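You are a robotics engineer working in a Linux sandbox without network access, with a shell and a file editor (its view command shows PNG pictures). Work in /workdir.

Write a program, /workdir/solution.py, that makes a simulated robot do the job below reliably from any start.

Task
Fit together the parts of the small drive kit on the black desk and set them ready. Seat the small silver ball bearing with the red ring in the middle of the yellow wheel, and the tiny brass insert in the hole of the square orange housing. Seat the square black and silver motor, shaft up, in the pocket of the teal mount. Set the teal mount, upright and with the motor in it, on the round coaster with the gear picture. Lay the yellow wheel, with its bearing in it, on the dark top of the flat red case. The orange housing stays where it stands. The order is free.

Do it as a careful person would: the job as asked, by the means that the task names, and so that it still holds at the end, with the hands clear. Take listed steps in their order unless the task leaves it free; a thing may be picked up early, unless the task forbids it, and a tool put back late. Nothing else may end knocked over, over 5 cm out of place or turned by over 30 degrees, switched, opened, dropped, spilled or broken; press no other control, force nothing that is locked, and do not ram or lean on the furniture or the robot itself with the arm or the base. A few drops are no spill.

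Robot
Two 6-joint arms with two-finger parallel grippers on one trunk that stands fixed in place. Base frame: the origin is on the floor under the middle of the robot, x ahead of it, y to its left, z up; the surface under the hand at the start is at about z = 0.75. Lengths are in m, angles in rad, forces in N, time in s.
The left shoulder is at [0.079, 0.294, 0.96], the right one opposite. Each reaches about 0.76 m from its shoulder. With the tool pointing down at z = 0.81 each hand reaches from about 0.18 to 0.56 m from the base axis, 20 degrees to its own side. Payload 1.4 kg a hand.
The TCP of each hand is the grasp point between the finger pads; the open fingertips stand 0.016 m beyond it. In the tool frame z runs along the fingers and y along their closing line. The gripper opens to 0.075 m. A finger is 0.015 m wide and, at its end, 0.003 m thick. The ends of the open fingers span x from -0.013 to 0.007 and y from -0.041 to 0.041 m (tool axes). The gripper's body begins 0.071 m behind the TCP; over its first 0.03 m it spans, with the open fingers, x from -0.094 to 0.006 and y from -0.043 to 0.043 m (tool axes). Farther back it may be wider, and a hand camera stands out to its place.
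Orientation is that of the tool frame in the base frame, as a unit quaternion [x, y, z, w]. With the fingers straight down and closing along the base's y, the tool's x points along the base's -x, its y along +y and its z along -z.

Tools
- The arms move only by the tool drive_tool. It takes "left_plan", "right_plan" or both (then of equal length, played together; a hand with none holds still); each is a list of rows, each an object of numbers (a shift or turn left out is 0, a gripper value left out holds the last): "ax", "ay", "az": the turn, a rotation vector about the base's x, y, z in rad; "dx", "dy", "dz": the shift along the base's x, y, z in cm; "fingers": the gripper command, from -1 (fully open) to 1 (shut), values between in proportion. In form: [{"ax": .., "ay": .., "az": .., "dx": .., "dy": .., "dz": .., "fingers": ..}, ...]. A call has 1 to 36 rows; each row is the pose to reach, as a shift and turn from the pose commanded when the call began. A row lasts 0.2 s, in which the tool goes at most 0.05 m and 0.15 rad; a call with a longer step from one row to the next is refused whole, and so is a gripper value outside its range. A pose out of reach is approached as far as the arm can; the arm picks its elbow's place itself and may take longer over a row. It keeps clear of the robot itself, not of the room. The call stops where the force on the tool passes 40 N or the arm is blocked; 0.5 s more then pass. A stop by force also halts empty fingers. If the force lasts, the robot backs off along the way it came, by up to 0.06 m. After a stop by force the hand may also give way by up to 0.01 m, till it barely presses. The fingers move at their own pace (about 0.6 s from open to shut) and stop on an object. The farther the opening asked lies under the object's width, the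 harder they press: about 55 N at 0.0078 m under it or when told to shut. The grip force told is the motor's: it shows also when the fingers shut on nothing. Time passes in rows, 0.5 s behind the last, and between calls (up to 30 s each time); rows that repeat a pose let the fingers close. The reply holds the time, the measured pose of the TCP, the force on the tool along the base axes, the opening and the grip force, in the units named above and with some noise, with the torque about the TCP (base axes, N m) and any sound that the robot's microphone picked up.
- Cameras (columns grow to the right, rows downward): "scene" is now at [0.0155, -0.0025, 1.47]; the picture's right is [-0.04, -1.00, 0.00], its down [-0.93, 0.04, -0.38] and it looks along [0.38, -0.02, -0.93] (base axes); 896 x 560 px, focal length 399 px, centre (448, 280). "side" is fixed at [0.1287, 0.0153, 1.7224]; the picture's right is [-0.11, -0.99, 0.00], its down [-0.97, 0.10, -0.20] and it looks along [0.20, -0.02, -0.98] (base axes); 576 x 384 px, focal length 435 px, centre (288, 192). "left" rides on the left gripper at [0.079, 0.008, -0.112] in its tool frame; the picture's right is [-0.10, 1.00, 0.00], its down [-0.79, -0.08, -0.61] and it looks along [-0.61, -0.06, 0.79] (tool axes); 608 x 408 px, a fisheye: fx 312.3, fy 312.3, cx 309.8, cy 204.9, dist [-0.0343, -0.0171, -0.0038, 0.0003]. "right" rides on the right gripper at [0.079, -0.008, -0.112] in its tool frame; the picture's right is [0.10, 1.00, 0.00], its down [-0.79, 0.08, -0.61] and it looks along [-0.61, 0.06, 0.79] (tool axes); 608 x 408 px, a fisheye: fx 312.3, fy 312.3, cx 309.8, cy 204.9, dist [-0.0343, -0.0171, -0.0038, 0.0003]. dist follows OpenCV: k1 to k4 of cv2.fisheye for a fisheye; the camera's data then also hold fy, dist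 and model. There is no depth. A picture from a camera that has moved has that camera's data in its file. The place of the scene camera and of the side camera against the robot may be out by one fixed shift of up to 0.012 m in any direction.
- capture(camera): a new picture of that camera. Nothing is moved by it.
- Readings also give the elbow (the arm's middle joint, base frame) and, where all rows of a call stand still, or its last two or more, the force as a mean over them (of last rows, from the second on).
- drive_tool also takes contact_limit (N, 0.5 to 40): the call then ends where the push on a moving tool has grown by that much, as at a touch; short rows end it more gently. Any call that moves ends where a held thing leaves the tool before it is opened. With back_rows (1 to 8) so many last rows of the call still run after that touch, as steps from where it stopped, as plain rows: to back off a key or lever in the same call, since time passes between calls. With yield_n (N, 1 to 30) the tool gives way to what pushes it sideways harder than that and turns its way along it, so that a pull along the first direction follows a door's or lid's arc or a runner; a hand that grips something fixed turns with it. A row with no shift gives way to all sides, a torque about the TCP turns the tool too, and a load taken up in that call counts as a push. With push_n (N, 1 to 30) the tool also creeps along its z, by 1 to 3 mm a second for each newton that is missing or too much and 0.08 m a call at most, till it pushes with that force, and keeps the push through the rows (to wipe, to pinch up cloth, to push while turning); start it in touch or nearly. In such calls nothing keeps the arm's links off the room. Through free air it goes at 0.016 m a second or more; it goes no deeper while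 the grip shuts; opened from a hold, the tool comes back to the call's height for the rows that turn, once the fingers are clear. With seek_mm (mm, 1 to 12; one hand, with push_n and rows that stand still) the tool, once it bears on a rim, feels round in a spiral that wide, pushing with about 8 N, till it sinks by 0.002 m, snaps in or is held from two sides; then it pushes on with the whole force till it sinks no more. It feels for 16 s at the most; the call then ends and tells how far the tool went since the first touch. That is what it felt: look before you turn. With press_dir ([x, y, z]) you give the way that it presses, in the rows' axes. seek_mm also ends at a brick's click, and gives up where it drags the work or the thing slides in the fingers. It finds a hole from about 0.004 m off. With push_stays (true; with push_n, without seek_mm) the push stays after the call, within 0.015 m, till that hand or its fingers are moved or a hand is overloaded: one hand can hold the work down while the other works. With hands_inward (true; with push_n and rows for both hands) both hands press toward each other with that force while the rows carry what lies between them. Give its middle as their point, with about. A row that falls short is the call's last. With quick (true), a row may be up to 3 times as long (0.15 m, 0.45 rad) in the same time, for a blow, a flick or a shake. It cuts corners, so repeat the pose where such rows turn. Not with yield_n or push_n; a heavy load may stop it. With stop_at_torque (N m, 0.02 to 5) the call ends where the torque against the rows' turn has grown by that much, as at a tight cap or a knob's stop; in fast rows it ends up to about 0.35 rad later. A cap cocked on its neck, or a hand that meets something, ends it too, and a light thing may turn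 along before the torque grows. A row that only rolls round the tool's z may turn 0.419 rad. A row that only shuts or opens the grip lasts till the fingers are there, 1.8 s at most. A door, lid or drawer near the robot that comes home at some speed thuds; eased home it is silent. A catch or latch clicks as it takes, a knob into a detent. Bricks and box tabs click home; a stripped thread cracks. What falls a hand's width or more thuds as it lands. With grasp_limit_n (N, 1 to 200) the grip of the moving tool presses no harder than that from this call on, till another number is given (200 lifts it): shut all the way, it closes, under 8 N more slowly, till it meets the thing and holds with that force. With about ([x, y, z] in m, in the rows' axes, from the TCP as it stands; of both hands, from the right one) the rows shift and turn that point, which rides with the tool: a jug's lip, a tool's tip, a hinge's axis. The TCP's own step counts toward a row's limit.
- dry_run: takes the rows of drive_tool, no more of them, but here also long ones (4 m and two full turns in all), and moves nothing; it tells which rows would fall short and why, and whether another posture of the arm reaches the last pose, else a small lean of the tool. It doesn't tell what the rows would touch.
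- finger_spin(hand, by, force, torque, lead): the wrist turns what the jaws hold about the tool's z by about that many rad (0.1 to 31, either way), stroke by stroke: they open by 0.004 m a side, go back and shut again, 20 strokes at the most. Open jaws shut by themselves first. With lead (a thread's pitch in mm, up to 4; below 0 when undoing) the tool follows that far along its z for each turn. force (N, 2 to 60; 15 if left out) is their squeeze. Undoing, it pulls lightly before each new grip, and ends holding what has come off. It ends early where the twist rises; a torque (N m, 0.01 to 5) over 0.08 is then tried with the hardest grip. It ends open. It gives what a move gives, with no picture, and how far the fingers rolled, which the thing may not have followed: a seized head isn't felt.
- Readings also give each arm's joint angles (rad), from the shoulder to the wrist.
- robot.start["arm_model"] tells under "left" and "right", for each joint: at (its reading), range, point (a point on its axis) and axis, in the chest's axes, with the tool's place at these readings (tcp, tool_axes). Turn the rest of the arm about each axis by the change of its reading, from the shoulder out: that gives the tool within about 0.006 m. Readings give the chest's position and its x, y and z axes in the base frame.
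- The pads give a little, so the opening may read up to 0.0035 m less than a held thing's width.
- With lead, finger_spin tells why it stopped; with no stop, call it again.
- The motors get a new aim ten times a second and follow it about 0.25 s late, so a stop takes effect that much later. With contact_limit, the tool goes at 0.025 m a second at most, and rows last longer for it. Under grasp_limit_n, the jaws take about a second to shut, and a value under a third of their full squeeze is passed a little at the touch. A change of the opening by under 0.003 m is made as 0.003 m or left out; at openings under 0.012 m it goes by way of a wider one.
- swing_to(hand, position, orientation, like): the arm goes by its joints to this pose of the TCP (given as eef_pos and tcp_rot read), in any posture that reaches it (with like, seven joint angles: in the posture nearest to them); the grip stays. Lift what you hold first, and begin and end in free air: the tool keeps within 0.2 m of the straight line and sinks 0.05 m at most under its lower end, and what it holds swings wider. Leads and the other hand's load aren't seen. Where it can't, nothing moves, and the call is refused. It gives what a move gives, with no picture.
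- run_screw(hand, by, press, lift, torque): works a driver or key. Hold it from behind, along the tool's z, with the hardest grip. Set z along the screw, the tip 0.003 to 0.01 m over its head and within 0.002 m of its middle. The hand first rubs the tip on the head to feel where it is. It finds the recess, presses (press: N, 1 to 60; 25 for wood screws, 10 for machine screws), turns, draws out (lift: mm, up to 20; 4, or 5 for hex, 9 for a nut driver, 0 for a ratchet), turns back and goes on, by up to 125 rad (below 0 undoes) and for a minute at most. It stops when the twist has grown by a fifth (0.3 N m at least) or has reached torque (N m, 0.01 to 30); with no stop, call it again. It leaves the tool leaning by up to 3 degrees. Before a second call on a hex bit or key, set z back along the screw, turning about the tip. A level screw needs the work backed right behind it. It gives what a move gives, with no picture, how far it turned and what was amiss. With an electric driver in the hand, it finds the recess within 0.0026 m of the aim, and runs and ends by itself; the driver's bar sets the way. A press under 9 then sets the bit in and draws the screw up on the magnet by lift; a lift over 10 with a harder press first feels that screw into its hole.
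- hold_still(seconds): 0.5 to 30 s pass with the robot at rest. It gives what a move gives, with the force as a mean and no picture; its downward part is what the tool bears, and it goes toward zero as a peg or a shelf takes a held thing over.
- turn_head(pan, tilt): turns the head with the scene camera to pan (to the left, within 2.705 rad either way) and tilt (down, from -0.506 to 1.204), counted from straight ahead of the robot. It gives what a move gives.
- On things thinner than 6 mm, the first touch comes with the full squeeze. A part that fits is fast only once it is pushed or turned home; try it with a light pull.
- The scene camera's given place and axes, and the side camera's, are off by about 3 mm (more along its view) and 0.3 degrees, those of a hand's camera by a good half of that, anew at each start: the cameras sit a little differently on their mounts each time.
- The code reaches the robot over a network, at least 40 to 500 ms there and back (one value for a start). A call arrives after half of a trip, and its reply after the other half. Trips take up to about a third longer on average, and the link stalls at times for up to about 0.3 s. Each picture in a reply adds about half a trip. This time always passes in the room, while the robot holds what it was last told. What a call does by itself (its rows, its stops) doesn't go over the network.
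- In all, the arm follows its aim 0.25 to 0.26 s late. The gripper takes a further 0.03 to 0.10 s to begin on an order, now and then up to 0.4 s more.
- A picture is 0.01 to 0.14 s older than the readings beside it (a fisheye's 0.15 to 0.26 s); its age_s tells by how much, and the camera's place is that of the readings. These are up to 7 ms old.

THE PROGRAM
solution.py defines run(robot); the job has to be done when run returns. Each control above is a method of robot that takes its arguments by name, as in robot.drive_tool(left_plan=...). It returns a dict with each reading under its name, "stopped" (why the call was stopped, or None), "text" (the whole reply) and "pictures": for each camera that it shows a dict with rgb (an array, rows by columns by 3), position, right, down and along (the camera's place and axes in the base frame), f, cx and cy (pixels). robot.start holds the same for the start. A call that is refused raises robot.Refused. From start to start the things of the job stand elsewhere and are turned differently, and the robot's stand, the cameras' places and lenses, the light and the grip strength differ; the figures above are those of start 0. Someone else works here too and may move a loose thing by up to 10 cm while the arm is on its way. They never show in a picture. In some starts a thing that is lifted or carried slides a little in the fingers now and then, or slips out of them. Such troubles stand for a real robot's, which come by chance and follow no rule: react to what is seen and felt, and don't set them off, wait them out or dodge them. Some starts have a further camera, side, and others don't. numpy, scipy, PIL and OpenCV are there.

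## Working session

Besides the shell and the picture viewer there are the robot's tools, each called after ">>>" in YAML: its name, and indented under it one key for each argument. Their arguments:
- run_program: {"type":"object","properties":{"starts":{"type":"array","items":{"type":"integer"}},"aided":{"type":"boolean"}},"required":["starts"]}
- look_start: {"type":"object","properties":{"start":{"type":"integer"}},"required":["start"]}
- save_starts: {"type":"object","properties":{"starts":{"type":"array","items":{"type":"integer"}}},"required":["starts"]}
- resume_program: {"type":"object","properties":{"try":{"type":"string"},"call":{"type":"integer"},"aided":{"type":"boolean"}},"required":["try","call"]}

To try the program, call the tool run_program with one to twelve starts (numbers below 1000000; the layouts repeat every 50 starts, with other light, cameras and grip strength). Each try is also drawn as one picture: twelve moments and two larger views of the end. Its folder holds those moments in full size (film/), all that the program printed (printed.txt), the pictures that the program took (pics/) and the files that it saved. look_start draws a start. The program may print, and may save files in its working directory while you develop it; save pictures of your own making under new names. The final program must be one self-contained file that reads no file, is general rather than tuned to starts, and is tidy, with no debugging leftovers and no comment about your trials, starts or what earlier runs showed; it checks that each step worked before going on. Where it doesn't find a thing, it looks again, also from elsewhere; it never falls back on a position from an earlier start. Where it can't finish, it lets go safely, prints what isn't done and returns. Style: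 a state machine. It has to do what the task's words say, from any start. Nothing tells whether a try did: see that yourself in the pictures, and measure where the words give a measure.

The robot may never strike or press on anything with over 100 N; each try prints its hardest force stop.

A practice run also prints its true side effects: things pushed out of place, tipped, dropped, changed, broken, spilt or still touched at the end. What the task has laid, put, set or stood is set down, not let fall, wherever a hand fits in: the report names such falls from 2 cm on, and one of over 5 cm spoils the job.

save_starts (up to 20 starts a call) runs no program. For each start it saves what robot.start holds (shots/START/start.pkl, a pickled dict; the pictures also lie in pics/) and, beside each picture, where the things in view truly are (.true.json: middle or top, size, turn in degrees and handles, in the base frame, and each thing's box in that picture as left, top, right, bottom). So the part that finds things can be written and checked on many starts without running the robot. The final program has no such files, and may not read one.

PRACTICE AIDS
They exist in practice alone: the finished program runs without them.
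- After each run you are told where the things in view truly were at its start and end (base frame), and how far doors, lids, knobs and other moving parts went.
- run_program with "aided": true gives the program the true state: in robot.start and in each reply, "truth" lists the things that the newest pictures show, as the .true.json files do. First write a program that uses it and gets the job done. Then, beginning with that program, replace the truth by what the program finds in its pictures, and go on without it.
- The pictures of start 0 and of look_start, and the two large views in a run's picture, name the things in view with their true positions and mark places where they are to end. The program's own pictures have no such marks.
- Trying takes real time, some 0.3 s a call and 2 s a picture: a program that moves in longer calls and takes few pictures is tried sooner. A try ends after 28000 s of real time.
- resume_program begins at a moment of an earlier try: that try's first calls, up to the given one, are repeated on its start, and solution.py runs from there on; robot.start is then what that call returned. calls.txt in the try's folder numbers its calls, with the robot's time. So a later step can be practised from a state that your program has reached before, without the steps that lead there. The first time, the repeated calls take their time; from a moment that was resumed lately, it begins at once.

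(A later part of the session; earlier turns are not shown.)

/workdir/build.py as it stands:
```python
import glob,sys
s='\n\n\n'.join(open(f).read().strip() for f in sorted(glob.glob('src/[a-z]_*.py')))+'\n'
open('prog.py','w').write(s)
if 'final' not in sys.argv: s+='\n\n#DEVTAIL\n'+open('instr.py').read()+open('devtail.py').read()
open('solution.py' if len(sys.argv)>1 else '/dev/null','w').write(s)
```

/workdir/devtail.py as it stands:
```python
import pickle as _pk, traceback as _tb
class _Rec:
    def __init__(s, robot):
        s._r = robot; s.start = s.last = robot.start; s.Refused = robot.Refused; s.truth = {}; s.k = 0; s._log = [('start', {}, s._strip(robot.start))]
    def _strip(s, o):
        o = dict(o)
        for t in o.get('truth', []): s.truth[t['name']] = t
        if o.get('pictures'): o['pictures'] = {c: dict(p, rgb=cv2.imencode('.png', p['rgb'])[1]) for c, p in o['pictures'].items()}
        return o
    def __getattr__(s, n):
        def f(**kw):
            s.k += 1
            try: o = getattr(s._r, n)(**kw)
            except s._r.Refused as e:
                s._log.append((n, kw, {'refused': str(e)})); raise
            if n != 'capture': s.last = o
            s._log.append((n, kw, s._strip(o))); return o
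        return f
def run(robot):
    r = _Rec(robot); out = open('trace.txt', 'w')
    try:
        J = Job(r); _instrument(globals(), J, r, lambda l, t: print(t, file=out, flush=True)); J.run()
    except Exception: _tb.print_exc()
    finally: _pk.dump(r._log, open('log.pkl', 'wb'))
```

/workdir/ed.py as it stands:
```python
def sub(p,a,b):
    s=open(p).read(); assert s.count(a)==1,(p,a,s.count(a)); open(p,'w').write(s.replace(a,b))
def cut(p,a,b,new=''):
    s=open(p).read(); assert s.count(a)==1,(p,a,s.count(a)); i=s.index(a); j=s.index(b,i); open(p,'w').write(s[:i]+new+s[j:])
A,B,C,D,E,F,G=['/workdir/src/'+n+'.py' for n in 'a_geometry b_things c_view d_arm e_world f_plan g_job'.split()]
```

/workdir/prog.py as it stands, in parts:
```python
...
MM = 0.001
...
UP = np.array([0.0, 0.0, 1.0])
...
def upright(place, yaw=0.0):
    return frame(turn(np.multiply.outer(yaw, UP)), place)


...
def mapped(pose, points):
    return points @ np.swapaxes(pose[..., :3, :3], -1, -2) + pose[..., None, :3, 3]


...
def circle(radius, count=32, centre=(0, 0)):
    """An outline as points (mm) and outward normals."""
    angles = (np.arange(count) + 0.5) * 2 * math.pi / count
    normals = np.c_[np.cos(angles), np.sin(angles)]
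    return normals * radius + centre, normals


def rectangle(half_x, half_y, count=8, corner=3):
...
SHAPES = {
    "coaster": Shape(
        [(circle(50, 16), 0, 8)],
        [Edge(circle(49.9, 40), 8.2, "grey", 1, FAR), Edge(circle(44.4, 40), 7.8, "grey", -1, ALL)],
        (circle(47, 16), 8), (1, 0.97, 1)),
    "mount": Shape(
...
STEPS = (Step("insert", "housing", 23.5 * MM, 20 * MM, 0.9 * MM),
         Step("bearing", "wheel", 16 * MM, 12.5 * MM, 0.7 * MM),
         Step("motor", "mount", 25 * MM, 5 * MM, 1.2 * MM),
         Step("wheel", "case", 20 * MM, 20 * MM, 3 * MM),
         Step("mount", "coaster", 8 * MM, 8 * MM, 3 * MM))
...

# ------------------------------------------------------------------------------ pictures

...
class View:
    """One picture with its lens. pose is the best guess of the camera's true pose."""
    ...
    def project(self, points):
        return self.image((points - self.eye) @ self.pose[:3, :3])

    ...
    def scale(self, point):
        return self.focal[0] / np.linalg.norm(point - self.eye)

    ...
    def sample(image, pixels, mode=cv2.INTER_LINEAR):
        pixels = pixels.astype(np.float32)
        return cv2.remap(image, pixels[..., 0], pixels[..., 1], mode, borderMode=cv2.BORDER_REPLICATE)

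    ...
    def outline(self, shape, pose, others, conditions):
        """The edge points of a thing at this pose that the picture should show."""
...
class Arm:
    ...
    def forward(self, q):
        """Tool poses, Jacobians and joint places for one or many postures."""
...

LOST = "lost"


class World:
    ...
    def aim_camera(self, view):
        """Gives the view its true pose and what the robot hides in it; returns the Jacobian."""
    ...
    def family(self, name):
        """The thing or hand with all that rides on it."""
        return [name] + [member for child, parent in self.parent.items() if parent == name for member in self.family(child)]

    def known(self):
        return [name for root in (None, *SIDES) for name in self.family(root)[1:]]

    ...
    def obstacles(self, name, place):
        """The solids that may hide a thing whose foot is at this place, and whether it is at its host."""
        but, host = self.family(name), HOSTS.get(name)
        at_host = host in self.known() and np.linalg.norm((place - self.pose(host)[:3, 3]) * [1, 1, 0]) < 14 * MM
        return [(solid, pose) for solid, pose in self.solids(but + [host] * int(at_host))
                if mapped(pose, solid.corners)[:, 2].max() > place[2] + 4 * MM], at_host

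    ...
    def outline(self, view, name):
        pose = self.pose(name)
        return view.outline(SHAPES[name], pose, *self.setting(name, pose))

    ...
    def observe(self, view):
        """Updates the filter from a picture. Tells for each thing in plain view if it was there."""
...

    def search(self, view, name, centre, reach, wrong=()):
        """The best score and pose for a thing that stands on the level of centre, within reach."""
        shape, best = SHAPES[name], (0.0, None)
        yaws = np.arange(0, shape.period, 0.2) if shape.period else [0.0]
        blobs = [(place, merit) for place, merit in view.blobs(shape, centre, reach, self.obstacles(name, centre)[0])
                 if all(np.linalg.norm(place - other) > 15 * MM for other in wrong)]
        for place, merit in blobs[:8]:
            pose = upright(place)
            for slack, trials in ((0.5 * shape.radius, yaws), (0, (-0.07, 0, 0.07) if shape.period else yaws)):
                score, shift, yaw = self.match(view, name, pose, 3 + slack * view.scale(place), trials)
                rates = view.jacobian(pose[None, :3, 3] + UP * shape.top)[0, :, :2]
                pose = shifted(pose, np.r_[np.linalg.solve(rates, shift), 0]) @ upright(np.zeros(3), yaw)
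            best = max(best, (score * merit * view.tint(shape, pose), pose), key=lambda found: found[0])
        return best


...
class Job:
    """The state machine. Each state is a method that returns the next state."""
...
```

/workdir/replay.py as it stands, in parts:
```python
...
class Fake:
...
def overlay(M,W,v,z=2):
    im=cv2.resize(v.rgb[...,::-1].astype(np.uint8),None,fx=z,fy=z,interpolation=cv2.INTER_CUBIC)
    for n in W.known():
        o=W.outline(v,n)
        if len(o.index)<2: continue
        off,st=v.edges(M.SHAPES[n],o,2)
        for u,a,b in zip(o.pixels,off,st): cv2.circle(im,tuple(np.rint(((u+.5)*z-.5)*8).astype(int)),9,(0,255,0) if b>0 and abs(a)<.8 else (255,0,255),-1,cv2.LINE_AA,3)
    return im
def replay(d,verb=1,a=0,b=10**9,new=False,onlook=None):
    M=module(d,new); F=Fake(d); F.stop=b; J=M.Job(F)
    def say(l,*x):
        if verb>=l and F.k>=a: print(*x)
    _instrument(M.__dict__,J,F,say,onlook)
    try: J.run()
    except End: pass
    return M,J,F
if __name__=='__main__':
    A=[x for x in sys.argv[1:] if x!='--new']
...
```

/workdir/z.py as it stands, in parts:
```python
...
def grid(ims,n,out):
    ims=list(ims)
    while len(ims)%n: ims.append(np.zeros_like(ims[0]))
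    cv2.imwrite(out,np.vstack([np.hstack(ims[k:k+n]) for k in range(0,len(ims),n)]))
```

```bash
cd /workdir && export OMP_NUM_THREADS=1 OPENBLAS_NUM_THREADS=1 && cat > snap.py <<'EOF'
"""snap.py RUNDIR..: saves the filter state after every look"""
import sys,copy; from replay import *
def make(d):
    S=[]
    def on(M,J,F,s,v):
        W=J.world; k=F.k if F.log[F.k][2].get('pictures',{}).get(v.camera) is not None and F.log[F.k][0]=='capture' else None
        if k is None: return
        if S and S[-1]['k']==k: S.pop()
        S.append(dict(k=k,cam=v.camera,state=W.state.copy(),cov=W.covariance.astype(np.float64),local=copy.deepcopy(W.local),parent=dict(W.parent),
            arms={n:(a.q.copy(),a.opening,a.finger_shift.copy()) for n,a in J.arms.items()},truth=dict(F.truth),seen=s,part=J.step.part if J.step else None))
    replay(d,-1,onlook=on); pickle.dump(S,open(d+'/snap.pkl','wb'))
def load(d,P):
    """yields snapshot, world, view with the module P"""
    F=Fake(d)
    for s in pickle.load(open(d+'/snap.pkl','rb')):
        def get(s=s):
            J=P.Job(F); W=J.world; W.state,W.covariance,W.local,W.parent=s['state'].copy(),s['cov'].copy(),copy.deepcopy(s['local']),dict(s['parent'])
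            for n,a in J.arms.items(): a.q,a.opening,a.finger_shift=s['arms'][n]; W.last_look[n]=a.forward(a.q)[0]
            J.view=v=P.View(s['cam'],F.un(F.log[s['k']][2])['pictures'][s['cam']]); W.aim_camera(v); return J,W,v
        yield s,get
if __name__=='__main__':
    for d in sys.argv[1:]: make(d)
EOF
(timeout 560 python snap.py runs/015_start{1,2,3} & timeout 560 python snap.py runs/015_start{4,5,7}; wait); ls -la runs/015_start*/snap.pkl
```

```text
The kit is fitted together and set ready.
Not done: the mount is not on the coaster.
The kit is fitted together and set ready.
Not done: the mount is not on the coaster.
The kit is fitted together and set ready.
The kit is fitted together and set ready.
-rw-r--r-- 1 agent agent  5710926 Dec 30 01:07 runs/015_start1/snap.pkl
-rw-r--r-- 1 agent agent  7929705 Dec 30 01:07 runs/015_start2/snap.pkl
-rw-r--r-- 1 agent agent  6340273 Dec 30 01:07 runs/015_start3/snap.pkl
-rw-r--r-- 1 agent agent  6816946 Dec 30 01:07 runs/015_start4/snap.pkl
-rw-r--r-- 1 agent agent 11688730 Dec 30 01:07 runs/015_start5/snap.pkl
-rw-r--r-- 1 agent agent  4887389 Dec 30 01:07 runs/015_start7/snap.pkl
```

```bash
cd /workdir && export OMP_NUM_THREADS=1 OPENBLAS_NUM_THREADS=1 && cat > p3.py <<'EOF'
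from ed import *
cut(E,"    def search(self, view, name, centre, reach, wrong=()):","        for place, merit in blobs[:8]:",'''    def levels(self, name):
        """Where a thing may stand other than on the desk: on a wider thing or in its host's seat."""
        others = [other for other in self.family(None)[1:] if other not in self.family(name)]
        return ([Level(self.pose(other)[:3, 3] + SHAPES[other].top * UP, SHAPES[other].radius * 0.9)
                 for other in others if SHAPES[other].radius > SHAPES[name].radius or (name, other) == ("mount", "coaster")]
                + [Level(self.pose(step.host)[:3, 3] + step.seat * UP, 0)
                   for step in STEPS if step.part == name and step.host in others and step.seat < step.mouth])

    def search(self, view, name, level, wrong=()):
        """The best score and pose for a thing that stands on a level."""
        shape, best = SHAPES[name], (0.0, None)
        yaws = np.arange(0, shape.period, 0.2) if shape.period else [0.0]
        blobs = view.blobs(shape, *level, self.obstacles(name, level.centre)[0]) if level.reach else [(level.centre, 1)]
        blobs = [(place, merit) for place, merit in blobs if all(np.linalg.norm(place - other) > 15 * MM for other in wrong)]
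''')
sub(E,'LOST = "lost"\n','LOST = "lost"\nLevel = namedtuple("Level", "centre reach")\n')
EOF
python p3.py && python build.py && cat > t10.py <<'EOF'
import sys,time; import prog as P; from snap import *
from collections import defaultdict
for d in sys.argv[2:]:
  for s,get in load(d,P):
    if (s['cam']=='scene')!=(sys.argv[1]=='scene') or (s['cam']!='scene' and s['k']%3): continue
    J,W,v=get(); out=[]
    for n in ('insert','bearing','motor','wheel','mount'):
        if n not in W.family(None): continue
        pose=W.pose(n); vis=W.outline(v,n).share; par=W.parent[n]; W.parent[n]=P.LOST
        T=np.array(s['truth'][TN[n]]['centre']); 
        if np.hypot(*(T-pose[:3,3])[:2])>.02: W.parent[n]=par; continue
        lv=[P.Level(np.array([.45,0,.75]),.3) if s['cam']=='scene' else P.Level(np.r_[pose[:2,3]+.02,.75],.13)]+W.levels(n); good=0; bad=(0,)
        for l in lv:
            sc,p=W.search(v,n,l)
            if p is None: continue
            e=np.linalg.norm((p-pose)[:3,3])
            if e<.007: good=max(good,sc)
            else: bad=max(bad,(sc,e,l.centre[2]-.75,l.reach))
        W.parent[n]=par
        if (vis>.6 and good<.5) or bad[0]>.35: out.append(f'{n[:3]}@{par and par[:3]}{"+" if len(W.family(n))>1 else ""} {good:.2f}'+(f' bad {bad[0]:.2f} e{bad[1]*1000:.0f} z{bad[2]*1000:.0f}{"S" if bad[3]==0 else ""}' if bad[0]>.35 else ''))
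    if out: print(d[-1],s['k'],' | '.join(out),flush=True)
EOF
(timeout 560 python t10.py scene runs/015_start{1,2,3} >/tmp/o1 2>&1 & timeout 560 python t10.py scene runs/015_start{4,5,7} > /tmp/o2 2>&1; wait); cat /tmp/o1 /tmp/o2 | cut -c1-200 | head -80
```

```text
Traceback (most recent call last):
  File "/workdir/t10.py", line 10, in <module>
    T=np.array(s['truth'][TN[n]]['centre']);
               ~~~~~~~~~~^^^^^^^
KeyError: 'threaded insert'
4 4 mot@None 0.88 bad 0.67 e81 z8
4 18 mot@None 0.89 bad 0.65 e83 z8
4 25 mot@None 0.00 bad 0.69 e312 z0
4 81 ins@hou 0.35 bad 0.50 e266 z0 | mot@None 0.89 bad 0.67 e81 z8
4 95 ins@hou 0.37 bad 0.49 e266 z0 | mot@None 0.89 bad 0.66 e81 z8
4 117 ins@hou 0.41 bad 0.47 e266 z0 | bea@whe 0.09 | mot@None 0.89 bad 0.66 e81 z8
4 131 ins@hou 0.37 | bea@whe 0.00
4 154 ins@hou 0.46 bad 0.49 e266 z0 | bea@whe 0.00 | mot@mou 0.85 bad 0.71 e24 z25
4 168 ins@hou 0.45 bad 0.52 e266 z0 | mot@mou 0.86 bad 0.71 e23 z25
4 185 ins@hou 0.46 bad 0.51 e266 z0 | bea@whe 0.06 | mot@mou 0.86 bad 0.71 e23 z25
4 200 ins@hou 0.35 | bea@whe 0.06
4 217 ins@hou 0.43 bad 0.49 e266 z0 | bea@whe 0.06
4 220 ins@hou 0.27 | bea@whe 0.07
4 222 ins@hou 0.30 | bea@whe 0.06
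4 224 bea@whe 0.08
5 4 mot@None 0.89 bad 0.58 e250 z8
5 18 mot@None 0.89 bad 0.58 e246 z8
5 22 mot@None 0.88 bad 0.41 e468 z19
5 24 mot@None 0.89 bad 0.57 e463 z19
5 49 mot@None 0.89 bad 0.58 e247 z8
5 60 ins@None 0.79 bad 0.37 e163 z20S | mot@None 0.89 bad 0.59 e247 z8
5 77 mot@None 0.89 bad 0.55 e250 z8
5 96 mot@None 0.89 bad 0.58 e250 z8
5 112 ins@hou 0.49 | mot@None 0.89 bad 0.57 e249 z8
5 143 mot@None 0.89 bad 0.58 e249 z8
5 207 mot@None 0.89 bad 0.57 e249 z8
5 223 mot@None 0.89 bad 0.56 e251 z8
5 241 mot@None 0.89 bad 0.58 e250 z8
5 269 bea@whe 0.13 bad 0.35 e378 z0 | mot@None 0.89 bad 0.59 e249 z8
5 283 bea@whe 0.13 bad 0.37 e378 z0
5 304 bea@whe 0.13 bad 0.37 e378 z0 | mot@mou 0.68 bad 0.57 e209 z8
5 318 mot@mou 0.71 bad 0.59 e212 z8
5 339 bea@whe 0.00 | mot@mou 0.70 bad 0.59 e215 z8
5 353 bea@whe 0.00
5 362 ins@hou 0.50 | bea@whe 0.00 | mot@mou 0.82 bad 0.70 e22 z25 | whe@cas+ 0.52 bad 0.38 e217 z25
5 367 mot@mou 0.00 bad 0.52 e170 z0 | whe@cas+ 0.00 bad 0.39 e26 z19
5 382 ins@hou 0.00 bad 0.52 e230 z19 | bea@whe 0.00 | whe@cas+ 0.38 bad 0.37 e298 z0
5 390 bea@whe 0.00 | mot@mou 0.86 bad 0.70 e22 z25
5 395 mot@mou 0.00 bad 0.51 e186 z0
5 409 bea@whe 0.00 | whe@cas+ 0.47 bad 0.36 e298 z0
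5 428 bea@whe 0.00 | mot@mou 0.84 bad 0.74 e25 z33
Traceback (most recent call last):
  File "/workdir/t10.py", line 10, in <module>
    T=np.array(s['truth'][TN[n]]['centre']);
               ~~~~~~~~~~^^^^^^^
KeyError: 'threaded insert'
```

```bash
cd /workdir && export OMP_NUM_THREADS=1 OPENBLAS_NUM_THREADS=1 && sed -i "s/        if n not in W.family(None): continue/        if n not in W.family(None) or TN[n] not in s['truth']: continue/" t10.py && (timeout 560 python t10.py hand runs/015_start{1,2,3} >/tmp/o1 2>&1 & timeout 560 python t10.py hand runs/015_start{4,5,7} > /tmp/o2 2>&1; wait); cat /tmp/o1 /tmp/o2 | cut -c1-200 | head -120
```

```text
1 6 bea@None 0.00 | mot@None 0.00 bad 0.73 e60 z0
1 9 bea@None 0.00 | mot@None 0.72 bad 0.41 e66 z8
1 15 bea@None 0.08 | mot@None 0.00 bad 0.87 e14 z0
1 24 mot@None 0.00 bad 0.82 e51 z0
1 33 mot@None 0.00 bad 0.85 e52 z0
1 36 ins@hou 0.76 bad 0.50 e34 z0 | mot@None 0.00 bad 0.65 e240 z19
1 45 mot@None 0.00 bad 0.77 e78 z0
1 48 mot@None 0.00 bad 0.74 e73 z0
1 75 mot@None 0.00
1 93 mot@None 0.00 bad 0.42 e69 z0
1 108 mot@None 0.75 bad 0.40 e179 z19
1 114 mot@None 0.51 bad 0.37 e155 z19
1 141 mot@mou 0.73 bad 0.65 e248 z19
1 150 ins@hou 0.00 bad 0.41 e48 z0
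1 174 bea@whe 0.27 | mot@mou 0.72 bad 0.42 e159 z0 | whe@cas+ 0.44 | mou@None+ 0.00 bad 0.37 e54 z0
1 177 bea@whe 0.33 | mot@mou 0.71 bad 0.36 e109 z8 | whe@cas+ 0.00 | mou@None+ 0.00
1 183 bea@whe 0.14 | whe@cas+ 0.00 bad 0.69 e108 z0
1 189 ins@hou 0.84 bad 0.41 e177 z19
2 9 ins@None 0.84 bad 0.72 e32 z25
2 18 ins@None 0.82 bad 0.55 e36 z25 | mot@None 0.00 bad 0.49 e153 z0
2 24 mot@None 0.70 bad 0.54 e402 z19
2 30 mot@None 0.80 bad 0.41 e89 z8
2 51 mot@None 0.00 bad 0.49 e214 z5S | whe@None 0.25
2 54 whe@None 0.40
2 60 bea@None 0.42 | mot@None 0.00 bad 0.57 e271 z19 | whe@None 0.40
2 72 mot@None 0.00 bad 0.82 e397 z19
2 78 mot@None 0.00 bad 0.81 e392 z19
2 84 mot@None 0.00 bad 0.78 e398 z19
2 90 mot@None 0.00 bad 0.80 e404 z19
2 99 mot@None 0.00 bad 0.53 e192 z0
2 102 mot@None 0.00 bad 0.60 e280 z19
2 117 ins@hou 0.74 bad 0.73 e53 z0 | bea@whe 0.18
2 126 ins@hou 0.82 bad 0.49 e268 z19 | bea@whe 0.72 bad 0.39 e313 z19 | mot@None 0.70 bad 0.37 e98 z8 | mou@None 0.00 bad 0.81 e9 z0
2 159 mot@None 0.77 bad 0.43 e86 z20
2 162 mot@None 0.79 bad 0.55 e115 z8
2 198 ins@hou 0.81 bad 0.51 e33 z0 | mot@mou 0.83 bad 0.57 e146 z19
2 213 mot@mou 0.00
2 219 mot@mou 0.00 bad 0.43 e261 z19
2 228 mot@mou 0.00 bad 0.51 e244 z8
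2 249 whe@cas+ 0.00 bad 0.54 e12 z19
2 255 bea@whe 0.18 | whe@cas+ 0.00 bad 0.59 e10 z19
2 264 ins@hou 0.00 bad 0.48 e259 z19 | bea@whe 0.33 | whe@cas+ 0.51 bad 0.65 e54 z0
2 267 ins@hou 0.83 bad 0.58 e37 z0 | bea@whe 0.32
2 288 ins@hou 0.78 bad 0.46 e48 z0
3 6 mot@None 0.00 bad 0.56 e42 z0
3 9 ins@None 0.86 bad 0.36 e208 z19 | mot@None 0.64 bad 0.36 e181 z8
3 15 mot@None 0.72 bad 0.52 e486 z19 | mou@None 0.00
3 69 bea@None 0.50 | mot@None 0.00 bad 0.50 e184 z0
3 87 mot@None 0.00 bad 0.76 e429 z19
3 96 mot@None 0.00 bad 0.65 e453 z19
3 102 mot@None 0.00 bad 0.62 e455 z19
3 105 ins@hou 0.39 | mot@None 0.00 bad 0.67 e449 z19
3 123 ins@hou 0.37 bad 0.41 e45 z0 | whe@None+ 0.00 bad 0.40 e84 z20
3 159 ins@hou 0.00 bad 0.37 e247 z19 | mot@mou 0.45 bad 0.73 e154 z0
3 162 mot@mou 0.81 bad 0.57 e259 z19
3 183 ins@hou 0.00 | bea@whe 0.43
3 219 whe@cas+ 0.00 bad 0.46 e8 z19
3 225 ins@hou 0.00 bad 0.46 e180 z19 | bea@whe 0.39
4 6 mot@None 0.00 bad 0.87 e117 z0
4 9 mot@None 0.00 bad 0.79 e95 z0
4 15 mot@None 0.00 bad 0.62 e142 z0
4 78 ins@hou 0.82 bad 0.65 e44 z0 | mot@None 0.74 bad 0.40 e90 z8
4 90 bea@None 0.47
4 102 ins@hou 0.00 bad 0.40 e163 z0
4 111 mot@None 0.00 bad 0.44 e92 z0 | mou@None 0.00
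4 114 ins@hou 0.00 bad 0.39 e44 z0 | mot@None 0.00 bad 0.58 e373 z19
4 126 mot@None 0.57 bad 0.47 e285 z19
4 156 ins@hou 0.00 bad 0.39 e204 z19 | mot@mou 0.93 bad 0.64 e391 z19
4 159 ins@hou 0.00 | mot@mou 0.00 bad 0.54 e142 z0 | whe@None+ 0.75 bad 0.39 e107 z20
4 171 mot@mou 0.00 bad 0.54 e378 z19
4 192 ins@hou 0.00 | mot@mou 0.61 bad 0.63 e10 z0
4 195 ins@hou 0.08 | mot@mou 0.61 bad 0.56 e113 z0
4 213 ins@hou 0.00 bad 0.43 e25 z20 | bea@whe 0.32 | mot@mou 0.62 bad 0.40 e17 z0 | mou@coa+ 0.00
4 228 ins@hou 0.69 bad 0.71 e170 z36 | bea@whe 0.25
4 237 bea@whe 0.13 | whe@cas+ 0.00
5 6 ins@None 0.85 bad 0.49 e76 z16 | mot@None 0.00 bad 0.55 e155 z0
5 9 ins@None 0.83 bad 0.36 e160 z20S | mot@None 0.00 bad 0.38 e157 z0
5 15 bea@None 0.27 | mot@None 0.00 bad 0.42 e143 z0 | whe@None 0.86 bad 0.41 e131 z20
5 21 mot@None 0.00 bad 0.36 e124 z0
5 36 whe@None 0.00 bad 0.37 e148 z20
5 51 mot@None 0.00 bad 0.37 e202 z25
5 57 mot@None 0.00 bad 0.35 e341 z8
5 69 mot@None 0.00 bad 0.36 e172 z0 | whe@None 0.00 bad 0.44 e143 z20
5 72 whe@None 0.00 bad 0.41 e137 z20
5 90 ins@hou 0.81 bad 0.35 e232 z19 | mot@None 0.66 bad 0.55 e447 z19
5 93 ins@hou 0.79 bad 0.39 e202 z19 | mot@None 0.00 bad 0.64 e177 z0
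5 102 mot@None 0.00 bad 0.59 e168 z0
5 111 ins@hou 0.00 bad 0.48 e21 z20S | mot@None 0.00 bad 0.48 e170 z0 | whe@None 0.75 bad 0.38 e146 z20
5 117 mot@None 0.00 bad 0.75 e114 z0
5 129 mot@None 0.00 bad 0.68 e11 z0
5 162 ins@hou 0.00 bad 0.43 e216 z38
5 168 ins@hou 0.00 bad 0.37 e216 z38
5 210 ins@hou 0.39 | mot@None 0.00 bad 0.55 e153 z0 | whe@None 0.78 bad 0.40 e156 z20
5 225 mot@None 0.00 bad 0.82 e157 z0
5 228 mot@None 0.83 bad 0.64 e161 z20 | whe@None 0.73 bad 0.41 e158 z20
5 234 bea@None 0.45 | mot@None 0.00 bad 0.75 e160 z0 | whe@None 0.76 bad 0.44 e147 z20 | mou@None 0.00
5 240 mot@None 0.00 bad 0.66 e161 z0
5 264 mot@None 0.00 bad 0.47 e25 z0
5 267 ins@hou 0.00 bad 0.51 e234 z19 | mot@None 0.00 bad 0.70 e51 z0
5 276 ins@hou 0.00 bad 0.64 e170 z0 | bea@whe 0.20 | mot@None 0.70 bad 0.37 e367 z19
5 282 ins@hou 0.00 bad 0.63 e170 z0 | bea@whe 0.23
5 288 ins@hou 0.00 bad 0.44 e178 z0
5 306 ins@hou 0.14 | mot@mou 0.51 bad 0.59 e191 z8 | whe@None+ 0.69 bad 0.41 e145 z20
5 309 ins@hou 0.04 | mot@mou 0.49 bad 0.39 e19 z0 | whe@None+ 0.75 bad 0.36 e127 z20
5 315 mot@mou 0.00 bad 0.52 e164 z0 | mou@None+ 0.00
5 321 mot@mou 0.00 bad 0.70 e358 z19
5 333 whe@cas+ 0.00
5 336 mot@mou 0.00 bad 0.35 e206 z8 | whe@cas+ 0.55 bad 0.83 e47 z0
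5 348 mot@mou 0.33
5 366 ins@hou 0.74 bad 0.36 e44 z0 | bea@whe 0.14 | mot@mou 0.00 bad 0.66 e11 z5S | whe@cas+ 0.56 bad 0.75 e75 z0
5 369 ins@hou 0.72 bad 0.36 e250 z19 | bea@whe 0.14 | mot@mou 0.00 bad 0.65 e18 z0 | whe@cas+ 0.00 bad 0.63 e80 z0
5 372 ins@hou 0.00 | bea@whe 0.09 | mot@mou 0.64 bad 0.49 e128 z0 | whe@cas+ 0.00 bad 0.52 e12 z19
5 381 ins@hou 0.07
5 402 ins@hou 0.00 bad 0.78 e59 z0 | whe@cas+ 0.00 bad 0.57 e12 z19
5 408 ins@hou 0.00 | whe@cas+ 0.00
5 417 whe@cas+ 0.00 bad 0.45 e10 z19
7 6 mot@None 0.00 bad 0.65 e315 z20 | whe@None 0.00 bad 0.38 e23 z0
7 27 mot@None 0.00 bad 0.45 e184 z0
7 33 mot@None 0.00 bad 0.59 e447 z19
7 57 bea@None 0.40 | mot@None 0.00 bad 0.70 e87 z0
```

```bash
cd /workdir && export OMP_NUM_THREADS=1 OPENBLAS_NUM_THREADS=1 && cat z.py | head -20; cat > pic.py <<'EOF'
"""pic.py RUN:k,k.. RUN:k ... [cols]: raw pictures from logs"""
import sys; from replay import *; from z import *
ims=[]; cols=3
for a in sys.argv[1:]:
    if ':' not in a: cols=int(a); continue
    d,ks=a.split(':'); F=Fake('runs/'+d)
    for k in map(int,ks.split(',')):
        for c,p in F.un(F.log[k][2])['pictures'].items():
            im=np.ascontiguousarray(p['rgb'][...,::-1])
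            if c=='scene': im=im[90:90+340,200:200+506]
            im=cv2.resize(im,(608,408)); cv2.putText(im,f'{d[-8:]} {k}',(4,18),0,.6,(255,255,255),1); ims.append(im)
grid(ims,min(cols,len(ims)),'v/a.png')
EOF
python pic.py 015_start4:4,6,25 015_start2:72,117,264
```

```text
import cv2,numpy as np
def crop(f,x,y,r=60,S=450):
    im=cv2.imread(f) if isinstance(f,str) else f
    im=cv2.copyMakeBorder(im,200,200,200,200,cv2.BORDER_CONSTANT)
    x=int(x)+200;y=int(y)+200
    return cv2.resize(im[y-r:y+r,x-r:x+r],(S,S),interpolation=cv2.INTER_CUBIC)
def grid(ims,n,out):
    ims=list(ims)
    while len(ims)%n: ims.append(np.zeros_like(ims[0]))
    cv2.imwrite(out,np.vstack([np.hstack(ims[k:k+n]) for k in range(0,len(ims),n)]))
```

View /workdir/v/a.png

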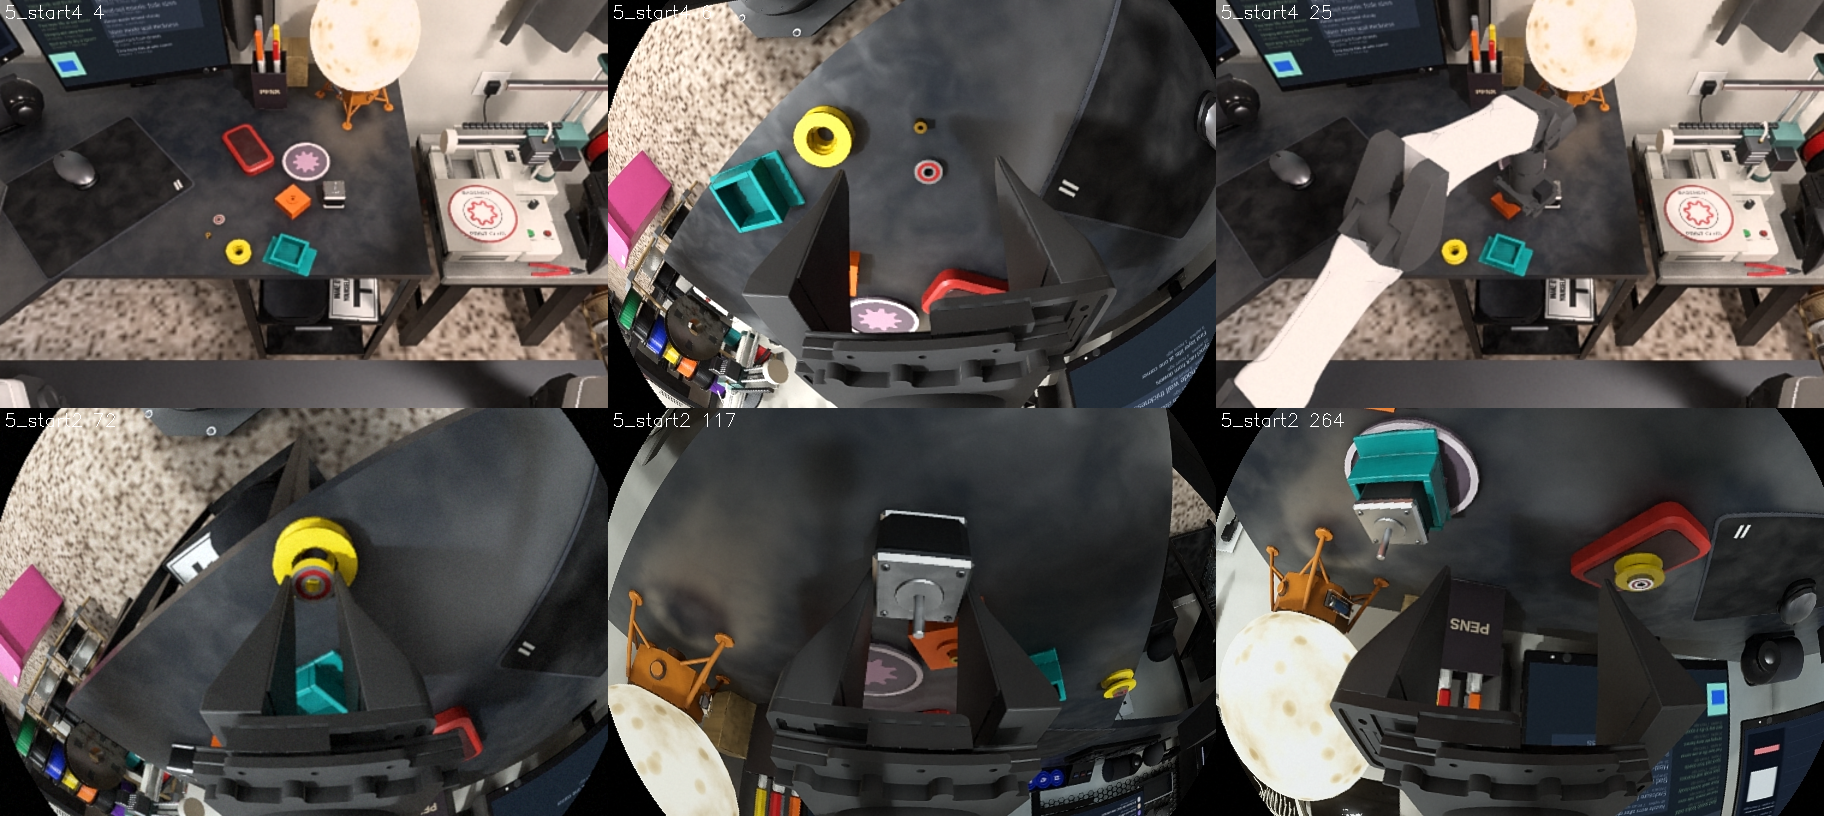

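```bash
cd /workdir && export OMP_NUM_THREADS=1 OPENBLAS_NUM_THREADS=1 && cat > t11.py <<'EOF'
import sys,time; import prog as P; from snap import *
from collections import defaultdict
C=defaultdict(lambda:[0,0,0]); fp=[]
for d in sys.argv[1:]:
  for s,get in load(d,P):
    J,W,v=get(); seen=W.observe(v)
    for n in W.known():
        if n not in P.GRIPS or TN[n] not in s['truth']: continue
        pose=W.pose(n); T=np.array(s['truth'][TN[n]]['centre'])
        if np.hypot(*(T-pose[:3,3])[:2])>.02: continue
        dist=np.linalg.norm(v.eye-pose[:3,3]); el=np.degrees(np.arcsin((v.eye-pose[:3,3])[2]/dist))
        if s['cam']!='scene' and dist>.3: continue
        key=(n,'held' if W.parent[n] in P.SIDES else str(W.parent[n]),len(W.family(n)),'scene' if s['cam']=='scene' else 'steep' if el>38 else 'flat')
        C[key][{True:0,False:1,None:2}[seen.get(n)]]+=1
        if seen.get(n) is False and s['cam']!='scene' : fp.append(f'{n[:3]}{d[-1]}:{s["k"]}({el:.0f})')
for k in sorted(C): print(k,C[k])
print(' '.join(fp))
EOF
(timeout 560 python t11.py runs/015_start{1,2,3} >/tmp/o1 2>&1 & timeout 560 python t11.py runs/015_start{4,5,7} > /tmp/o2 2>&1; wait); python - <<'EOF'
from collections import defaultdict
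import numpy as np
C=defaultdict(lambda:np.zeros(3,int))
for f in ('/tmp/o1','/tmp/o2'):
    for l in open(f):
        if l[0]=='(': i=l.index(')')+1; C[l[:i]]+=eval(l[i:])
        else: print(l.strip())
for k in sorted(C): print(k,C[k])
EOF
```

```text
mot1:89(62) ins1:148(19) mou1:152(15) bea1:154(23) bea1:156(23) mot1:185(46) mot1:202(46) ins1:202(49) bea1:202(29) mou2:126(61) mot2:182(52) mot2:184(52) mot2:186(52) mot2:207(19) mou2:209(16) bea2:209(23) mou2:211(16) bea2:211(23) bea2:213(22) whe2:219(28) bea2:219(23) bea2:221(24) bea2:236(20) bea2:238(15) mot2:245(32) bea2:253(15) bea2:255(13) bea2:259(17) ins3:91(44) ins3:105(42) mot3:144(64) mot3:146(63) ins3:176(19) ins3:183(18) ins3:185(18) mot3:225(59) mot3:227(59)
mou4:23(41) whe4:23(42) mot4:23(49) bea4:23(50) ins4:161(14) bea4:165(24) ins4:167(13) ins4:190(24) ins4:192(19) ins4:195(15) bea4:213(27) bea4:215(27) mot5:21(31) ins5:104(25) ins5:107(23) ins5:109(23) ins5:111(25) ins5:212(23) ins5:217(25) mot5:286(63) mot5:288(63) mot5:290(63) mot5:293(63) bea5:313(19) bea5:315(19) bea5:317(19) bea5:321(19) bea5:323(20) bea5:325(19) bea5:327(19) ins5:344(21) ins5:346(17) mot5:348(28) mot5:350(28) mot5:352(29) mot5:366(50) mot5:369(48) mot5:372(41) ins5:372(25) ins5:374(20) mot5:377(28) ins5:379(14) mot5:379(28) ins5:381(16) mot5:381(29) mot5:394(49) mot5:397(47) ins5:402(22) mot5:404(28) ins5:406(16) ins5:408(18) mot5:408(29) whe5:413(19) bea5:413(16) mot5:415(28) mot5:417(28) whe5:422(18) bea5:422(15) bea5:425(23) ins7:122(30) ins7:125(22) ins7:127(17) ins7:133(16)
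('bearing', 'None', 1, 'flat') [10  0  5]
('bearing', 'None', 1, 'scene') [17  0 10]
('bearing', 'None', 1, 'steep') [99  1 17]
('bearing', 'held', 1, 'scene') [1 0 8]
('bearing', 'held', 1, 'steep') [94  0  0]
('bearing', 'wheel', 1, 'flat') [59 26 20]
('bearing', 'wheel', 1, 'scene') [ 0 54  8]
('bearing', 'wheel', 1, 'steep') [31  0 10]
('insert', 'None', 1, 'flat') [1 0 0]
('insert', 'None', 1, 'scene') [5 0 0]
('insert', 'None', 1, 'steep') [32  0  0]
('insert', 'held', 1, 'flat') [1 0 4]
('insert', 'held', 1, 'scene') [ 0  0 11]
('insert', 'held', 1, 'steep') [39  0 18]
('insert', 'housing', 1, 'flat') [ 43  28 131]
('insert', 'housing', 1, 'scene') [67  0 12]
('insert', 'housing', 1, 'steep') [65  3 61]
('motor', 'None', 1, 'flat') [15  1  0]
('motor', 'None', 1, 'scene') [43  0  2]
('motor', 'None', 1, 'steep') [73  1  3]
('motor', 'held', 1, 'scene') [ 0  0 11]
('motor', 'held', 1, 'steep') [43 10  0]
('motor', 'mount', 1, 'flat') [23 12 34]
('motor', 'mount', 1, 'scene') [24  0 10]
('motor', 'mount', 1, 'steep') [55  9  4]
('mount', 'None', 1, 'flat') [43  0 37]
('mount', 'None', 1, 'scene') [56  0  0]
('mount', 'None', 1, 'steep') [152   2  37]
('mount', 'None', 2, 'flat') [28  3 19]
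('mount', 'None', 2, 'scene') [20  0  2]
('mount', 'None', 2, 'steep') [36  0  8]
('mount', 'coaster', 2, 'flat') [0 0 2]
('mount', 'coaster', 2, 'scene') [4 0 0]
('mount', 'coaster', 2, 'steep') [8 0 2]
('mount', 'held', 2, 'flat') [17  0  0]
('mount', 'held', 2, 'scene') [2 0 6]
('mount', 'held', 2, 'steep') [14  0  0]
('wheel', 'None', 1, 'flat') [8 0 6]
('wheel', 'None', 1, 'scene') [32  0  4]
('wheel', 'None', 1, 'steep') [164   1  52]
('wheel', 'None', 2, 'flat') [23  0  3]
('wheel', 'None', 2, 'scene') [26  0  0]
('wheel', 'None', 2, 'steep') [37  0 13]
('wheel', 'case', 2, 'flat') [27  2  9]
('wheel', 'case', 2, 'scene') [29  0  1]
('wheel', 'case', 2, 'steep') [0 0 1]
('wheel', 'held', 2, 'flat') [29  1  0]
('wheel', 'held', 2, 'scene') [0 0 6]
```

```bash
cd /workdir && export OMP_NUM_THREADS=1 OPENBLAS_NUM_THREADS=1 && cat > sv.py <<'EOF'
"""sv.py THING radius_mm RUN:k,k ...: crops of a thing with the new model, from snapshots"""
import sys; import prog as P; from snap import *; from z import *
n=sys.argv[1]; R=float(sys.argv[2]); ims=[]
for a in sys.argv[3:]:
    if a=='--raw': continue
    d,ks=a.split(':'); ks=list(map(int,ks.split(',')))
    for s,get in load('runs/'+d,P):
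        if s['k'] not in ks: continue
        J,W,v=get(); seen=W.observe(v); p=W.pose(n); c=v.project(p[:3,3]+P.UP*P.SHAPES[n].top*.7); r=int(R*.001*v.scale(p[:3,3])); z=max(1,round(225/r))
        im=overlay(P,W,v,z) if '--raw' not in sys.argv else cv2.resize(v.rgb[...,::-1].astype(np.uint8),None,fx=z,fy=z,interpolation=cv2.INTER_CUBIC)
        im=cv2.copyMakeBorder(im,900,900,900,900,0); x,y=int(c[0]*z)+900,int(c[1]*z)+900
        im=cv2.resize(im[y-r*z:y+r*z,x-r*z:x+r*z],(400,400),interpolation=cv2.INTER_AREA); cv2.putText(im,f'{d[-7:]}:{s["k"]} {seen.get(n)}',(4,18),0,.6,(255,255,255),1); ims.append(im)
grid(ims,min(4,len(ims)),'v/a.png')
EOF
python sv.py motor 45 015_start2:182,186 015_start3:144,225 015_start5:286,366 015_start1:89,185
```

```text
(no output)
```

View /workdir/v/a.png

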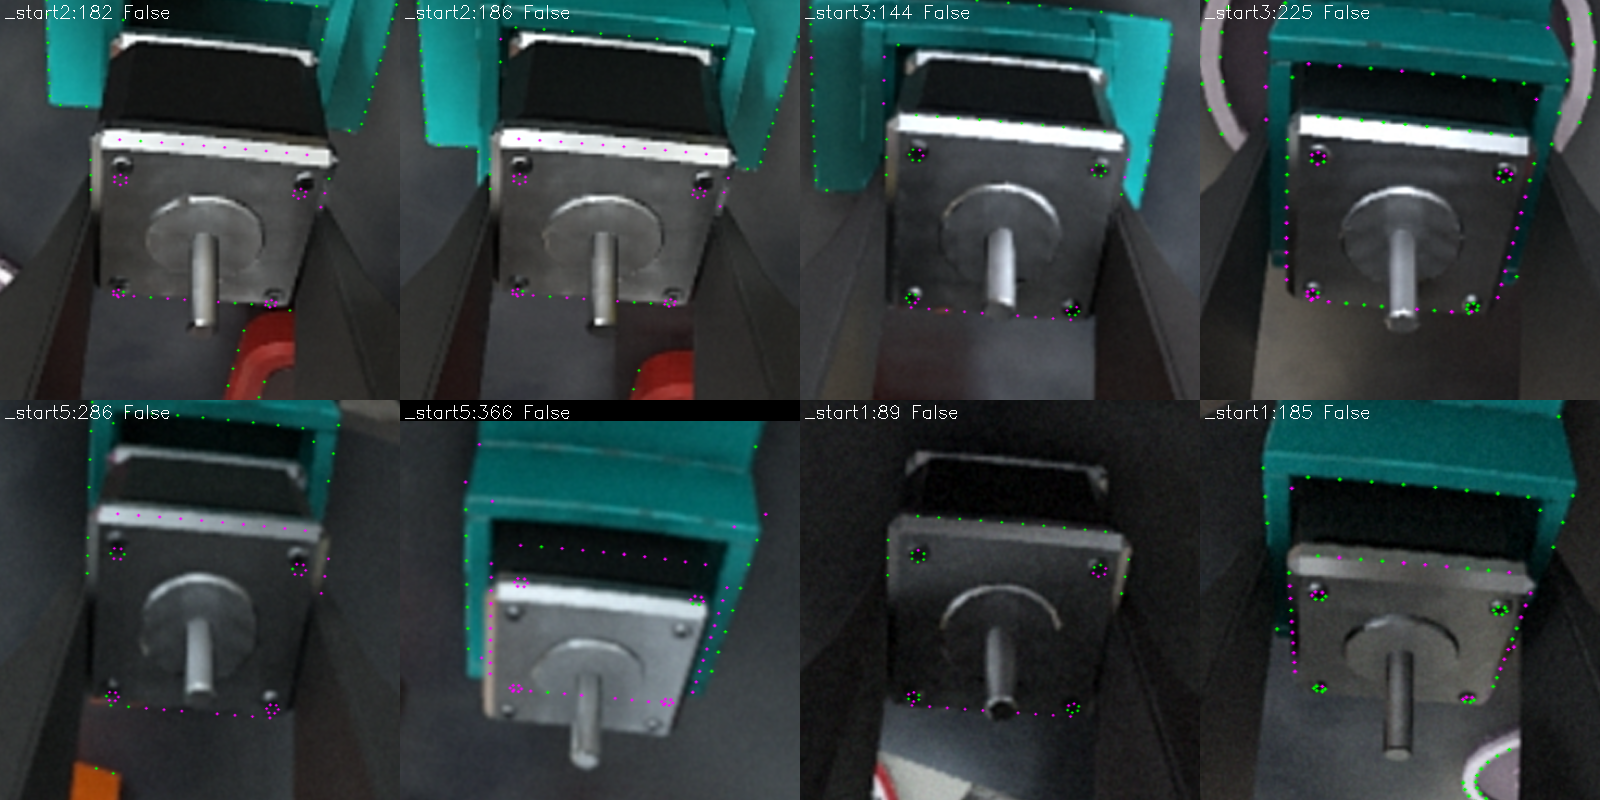

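```bash
cd /workdir && export OMP_NUM_THREADS=1 OPENBLAS_NUM_THREADS=1 && cat > t12.py <<'EOF'
import sys; import prog as P; from snap import *; from z import *
rows=[]; tops=[]
for d in sys.argv[1:]:
  c=0
  for s,get in load(d,P):
    if s['cam']=='scene' or s['part']!='motor' or not s['seen'].get('motor') or s['parent']['motor'] is not None: continue
    J,W,v=get(); p=W.pose('motor'); e=np.linalg.inv(p)@np.r_[v.eye,1]
    if np.linalg.norm(e[:3])>.2 or c>=2: continue
    c+=1
    k=round(np.arctan2(e[1],e[0])/(np.pi/2)); p=p@P.upright(np.zeros(3),k*np.pi/2)
    y,z=np.meshgrid(np.arange(-25,25,.2),np.arange(50,-8,-.2)); im=v.sample(v.rgb,v.project(P.mapped(p,np.stack([0*y+21,y,z],-1).reshape(-1,3)*.001)).reshape(*y.shape,2),cv2.INTER_CUBIC)
    g=im.mean(2)[:,75:175].mean(1); dg=np.gradient(g); zz=z[:,0]
    pk=lambda a,b,sg:zz[np.argmax(np.where((zz>a)&(zz<b),sg*dg,-9))]
    print(d[-1],s['k'],'el',round(np.degrees(np.arctan2(e[2]-.02,np.hypot(*e[:2])))),'cap low',pk(30,38,-1).round(1),'bottom cap top',pk(1,9,1).round(1),'bottom',pk(-5,3,-1).round(1))
    rows.append(np.clip(im*1.5,0,255).astype(np.uint8)[...,::-1])
    y,x=np.meshgrid(np.arange(-25,25,.2),np.arange(29,-29,-.2)); im=v.sample(v.rgb,v.project(P.mapped(p,np.stack([x,y,0*y+38],-1).reshape(-1,3)*.001)).reshape(*y.shape,2),cv2.INTER_CUBIC)
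    im=np.ascontiguousarray(np.clip(im*1.5,0,255).astype(np.uint8)[...,::-1]); cv2.circle(im,(125,145),55,(0,255,0),1); cv2.rectangle(im,(20,40),(230,250),(0,255,0),1); tops.append(im)
grid(rows[:7]+tops[:7],7,'v/a.png')
EOF
python t12.py runs/015_start{1,2,3,4,5,7}
```

```text
1 77 el 63 cap low 34.6 bottom cap top 7.2 bottom 2.8
1 79 el 60 cap low 34.6 bottom cap top 6.4 bottom 3.0
2 112 el 51 cap low 34.6 bottom cap top 5.8 bottom 3.0
2 115 el 46 cap low 34.8 bottom cap top 6.2 bottom 3.0
3 121 el 64 cap low 34.6 bottom cap top 6.8 bottom 3.0
3 123 el 60 cap low 34.6 bottom cap top 6.8 bottom 3.0
4 124 el 57 cap low 34.6 bottom cap top 6.2 bottom 3.0
4 126 el 53 cap low 34.6 bottom cap top 6.2 bottom 3.0
5 276 el 63 cap low 34.4 bottom cap top 7.0 bottom 1.8
5 278 el 59 cap low 34.4 bottom cap top 6.4 bottom 2.2
7 91 el 63 cap low 34.6 bottom cap top 7.2 bottom 3.0
7 93 el 59 cap low 34.6 bottom cap top 7.0 bottom 3.0
```

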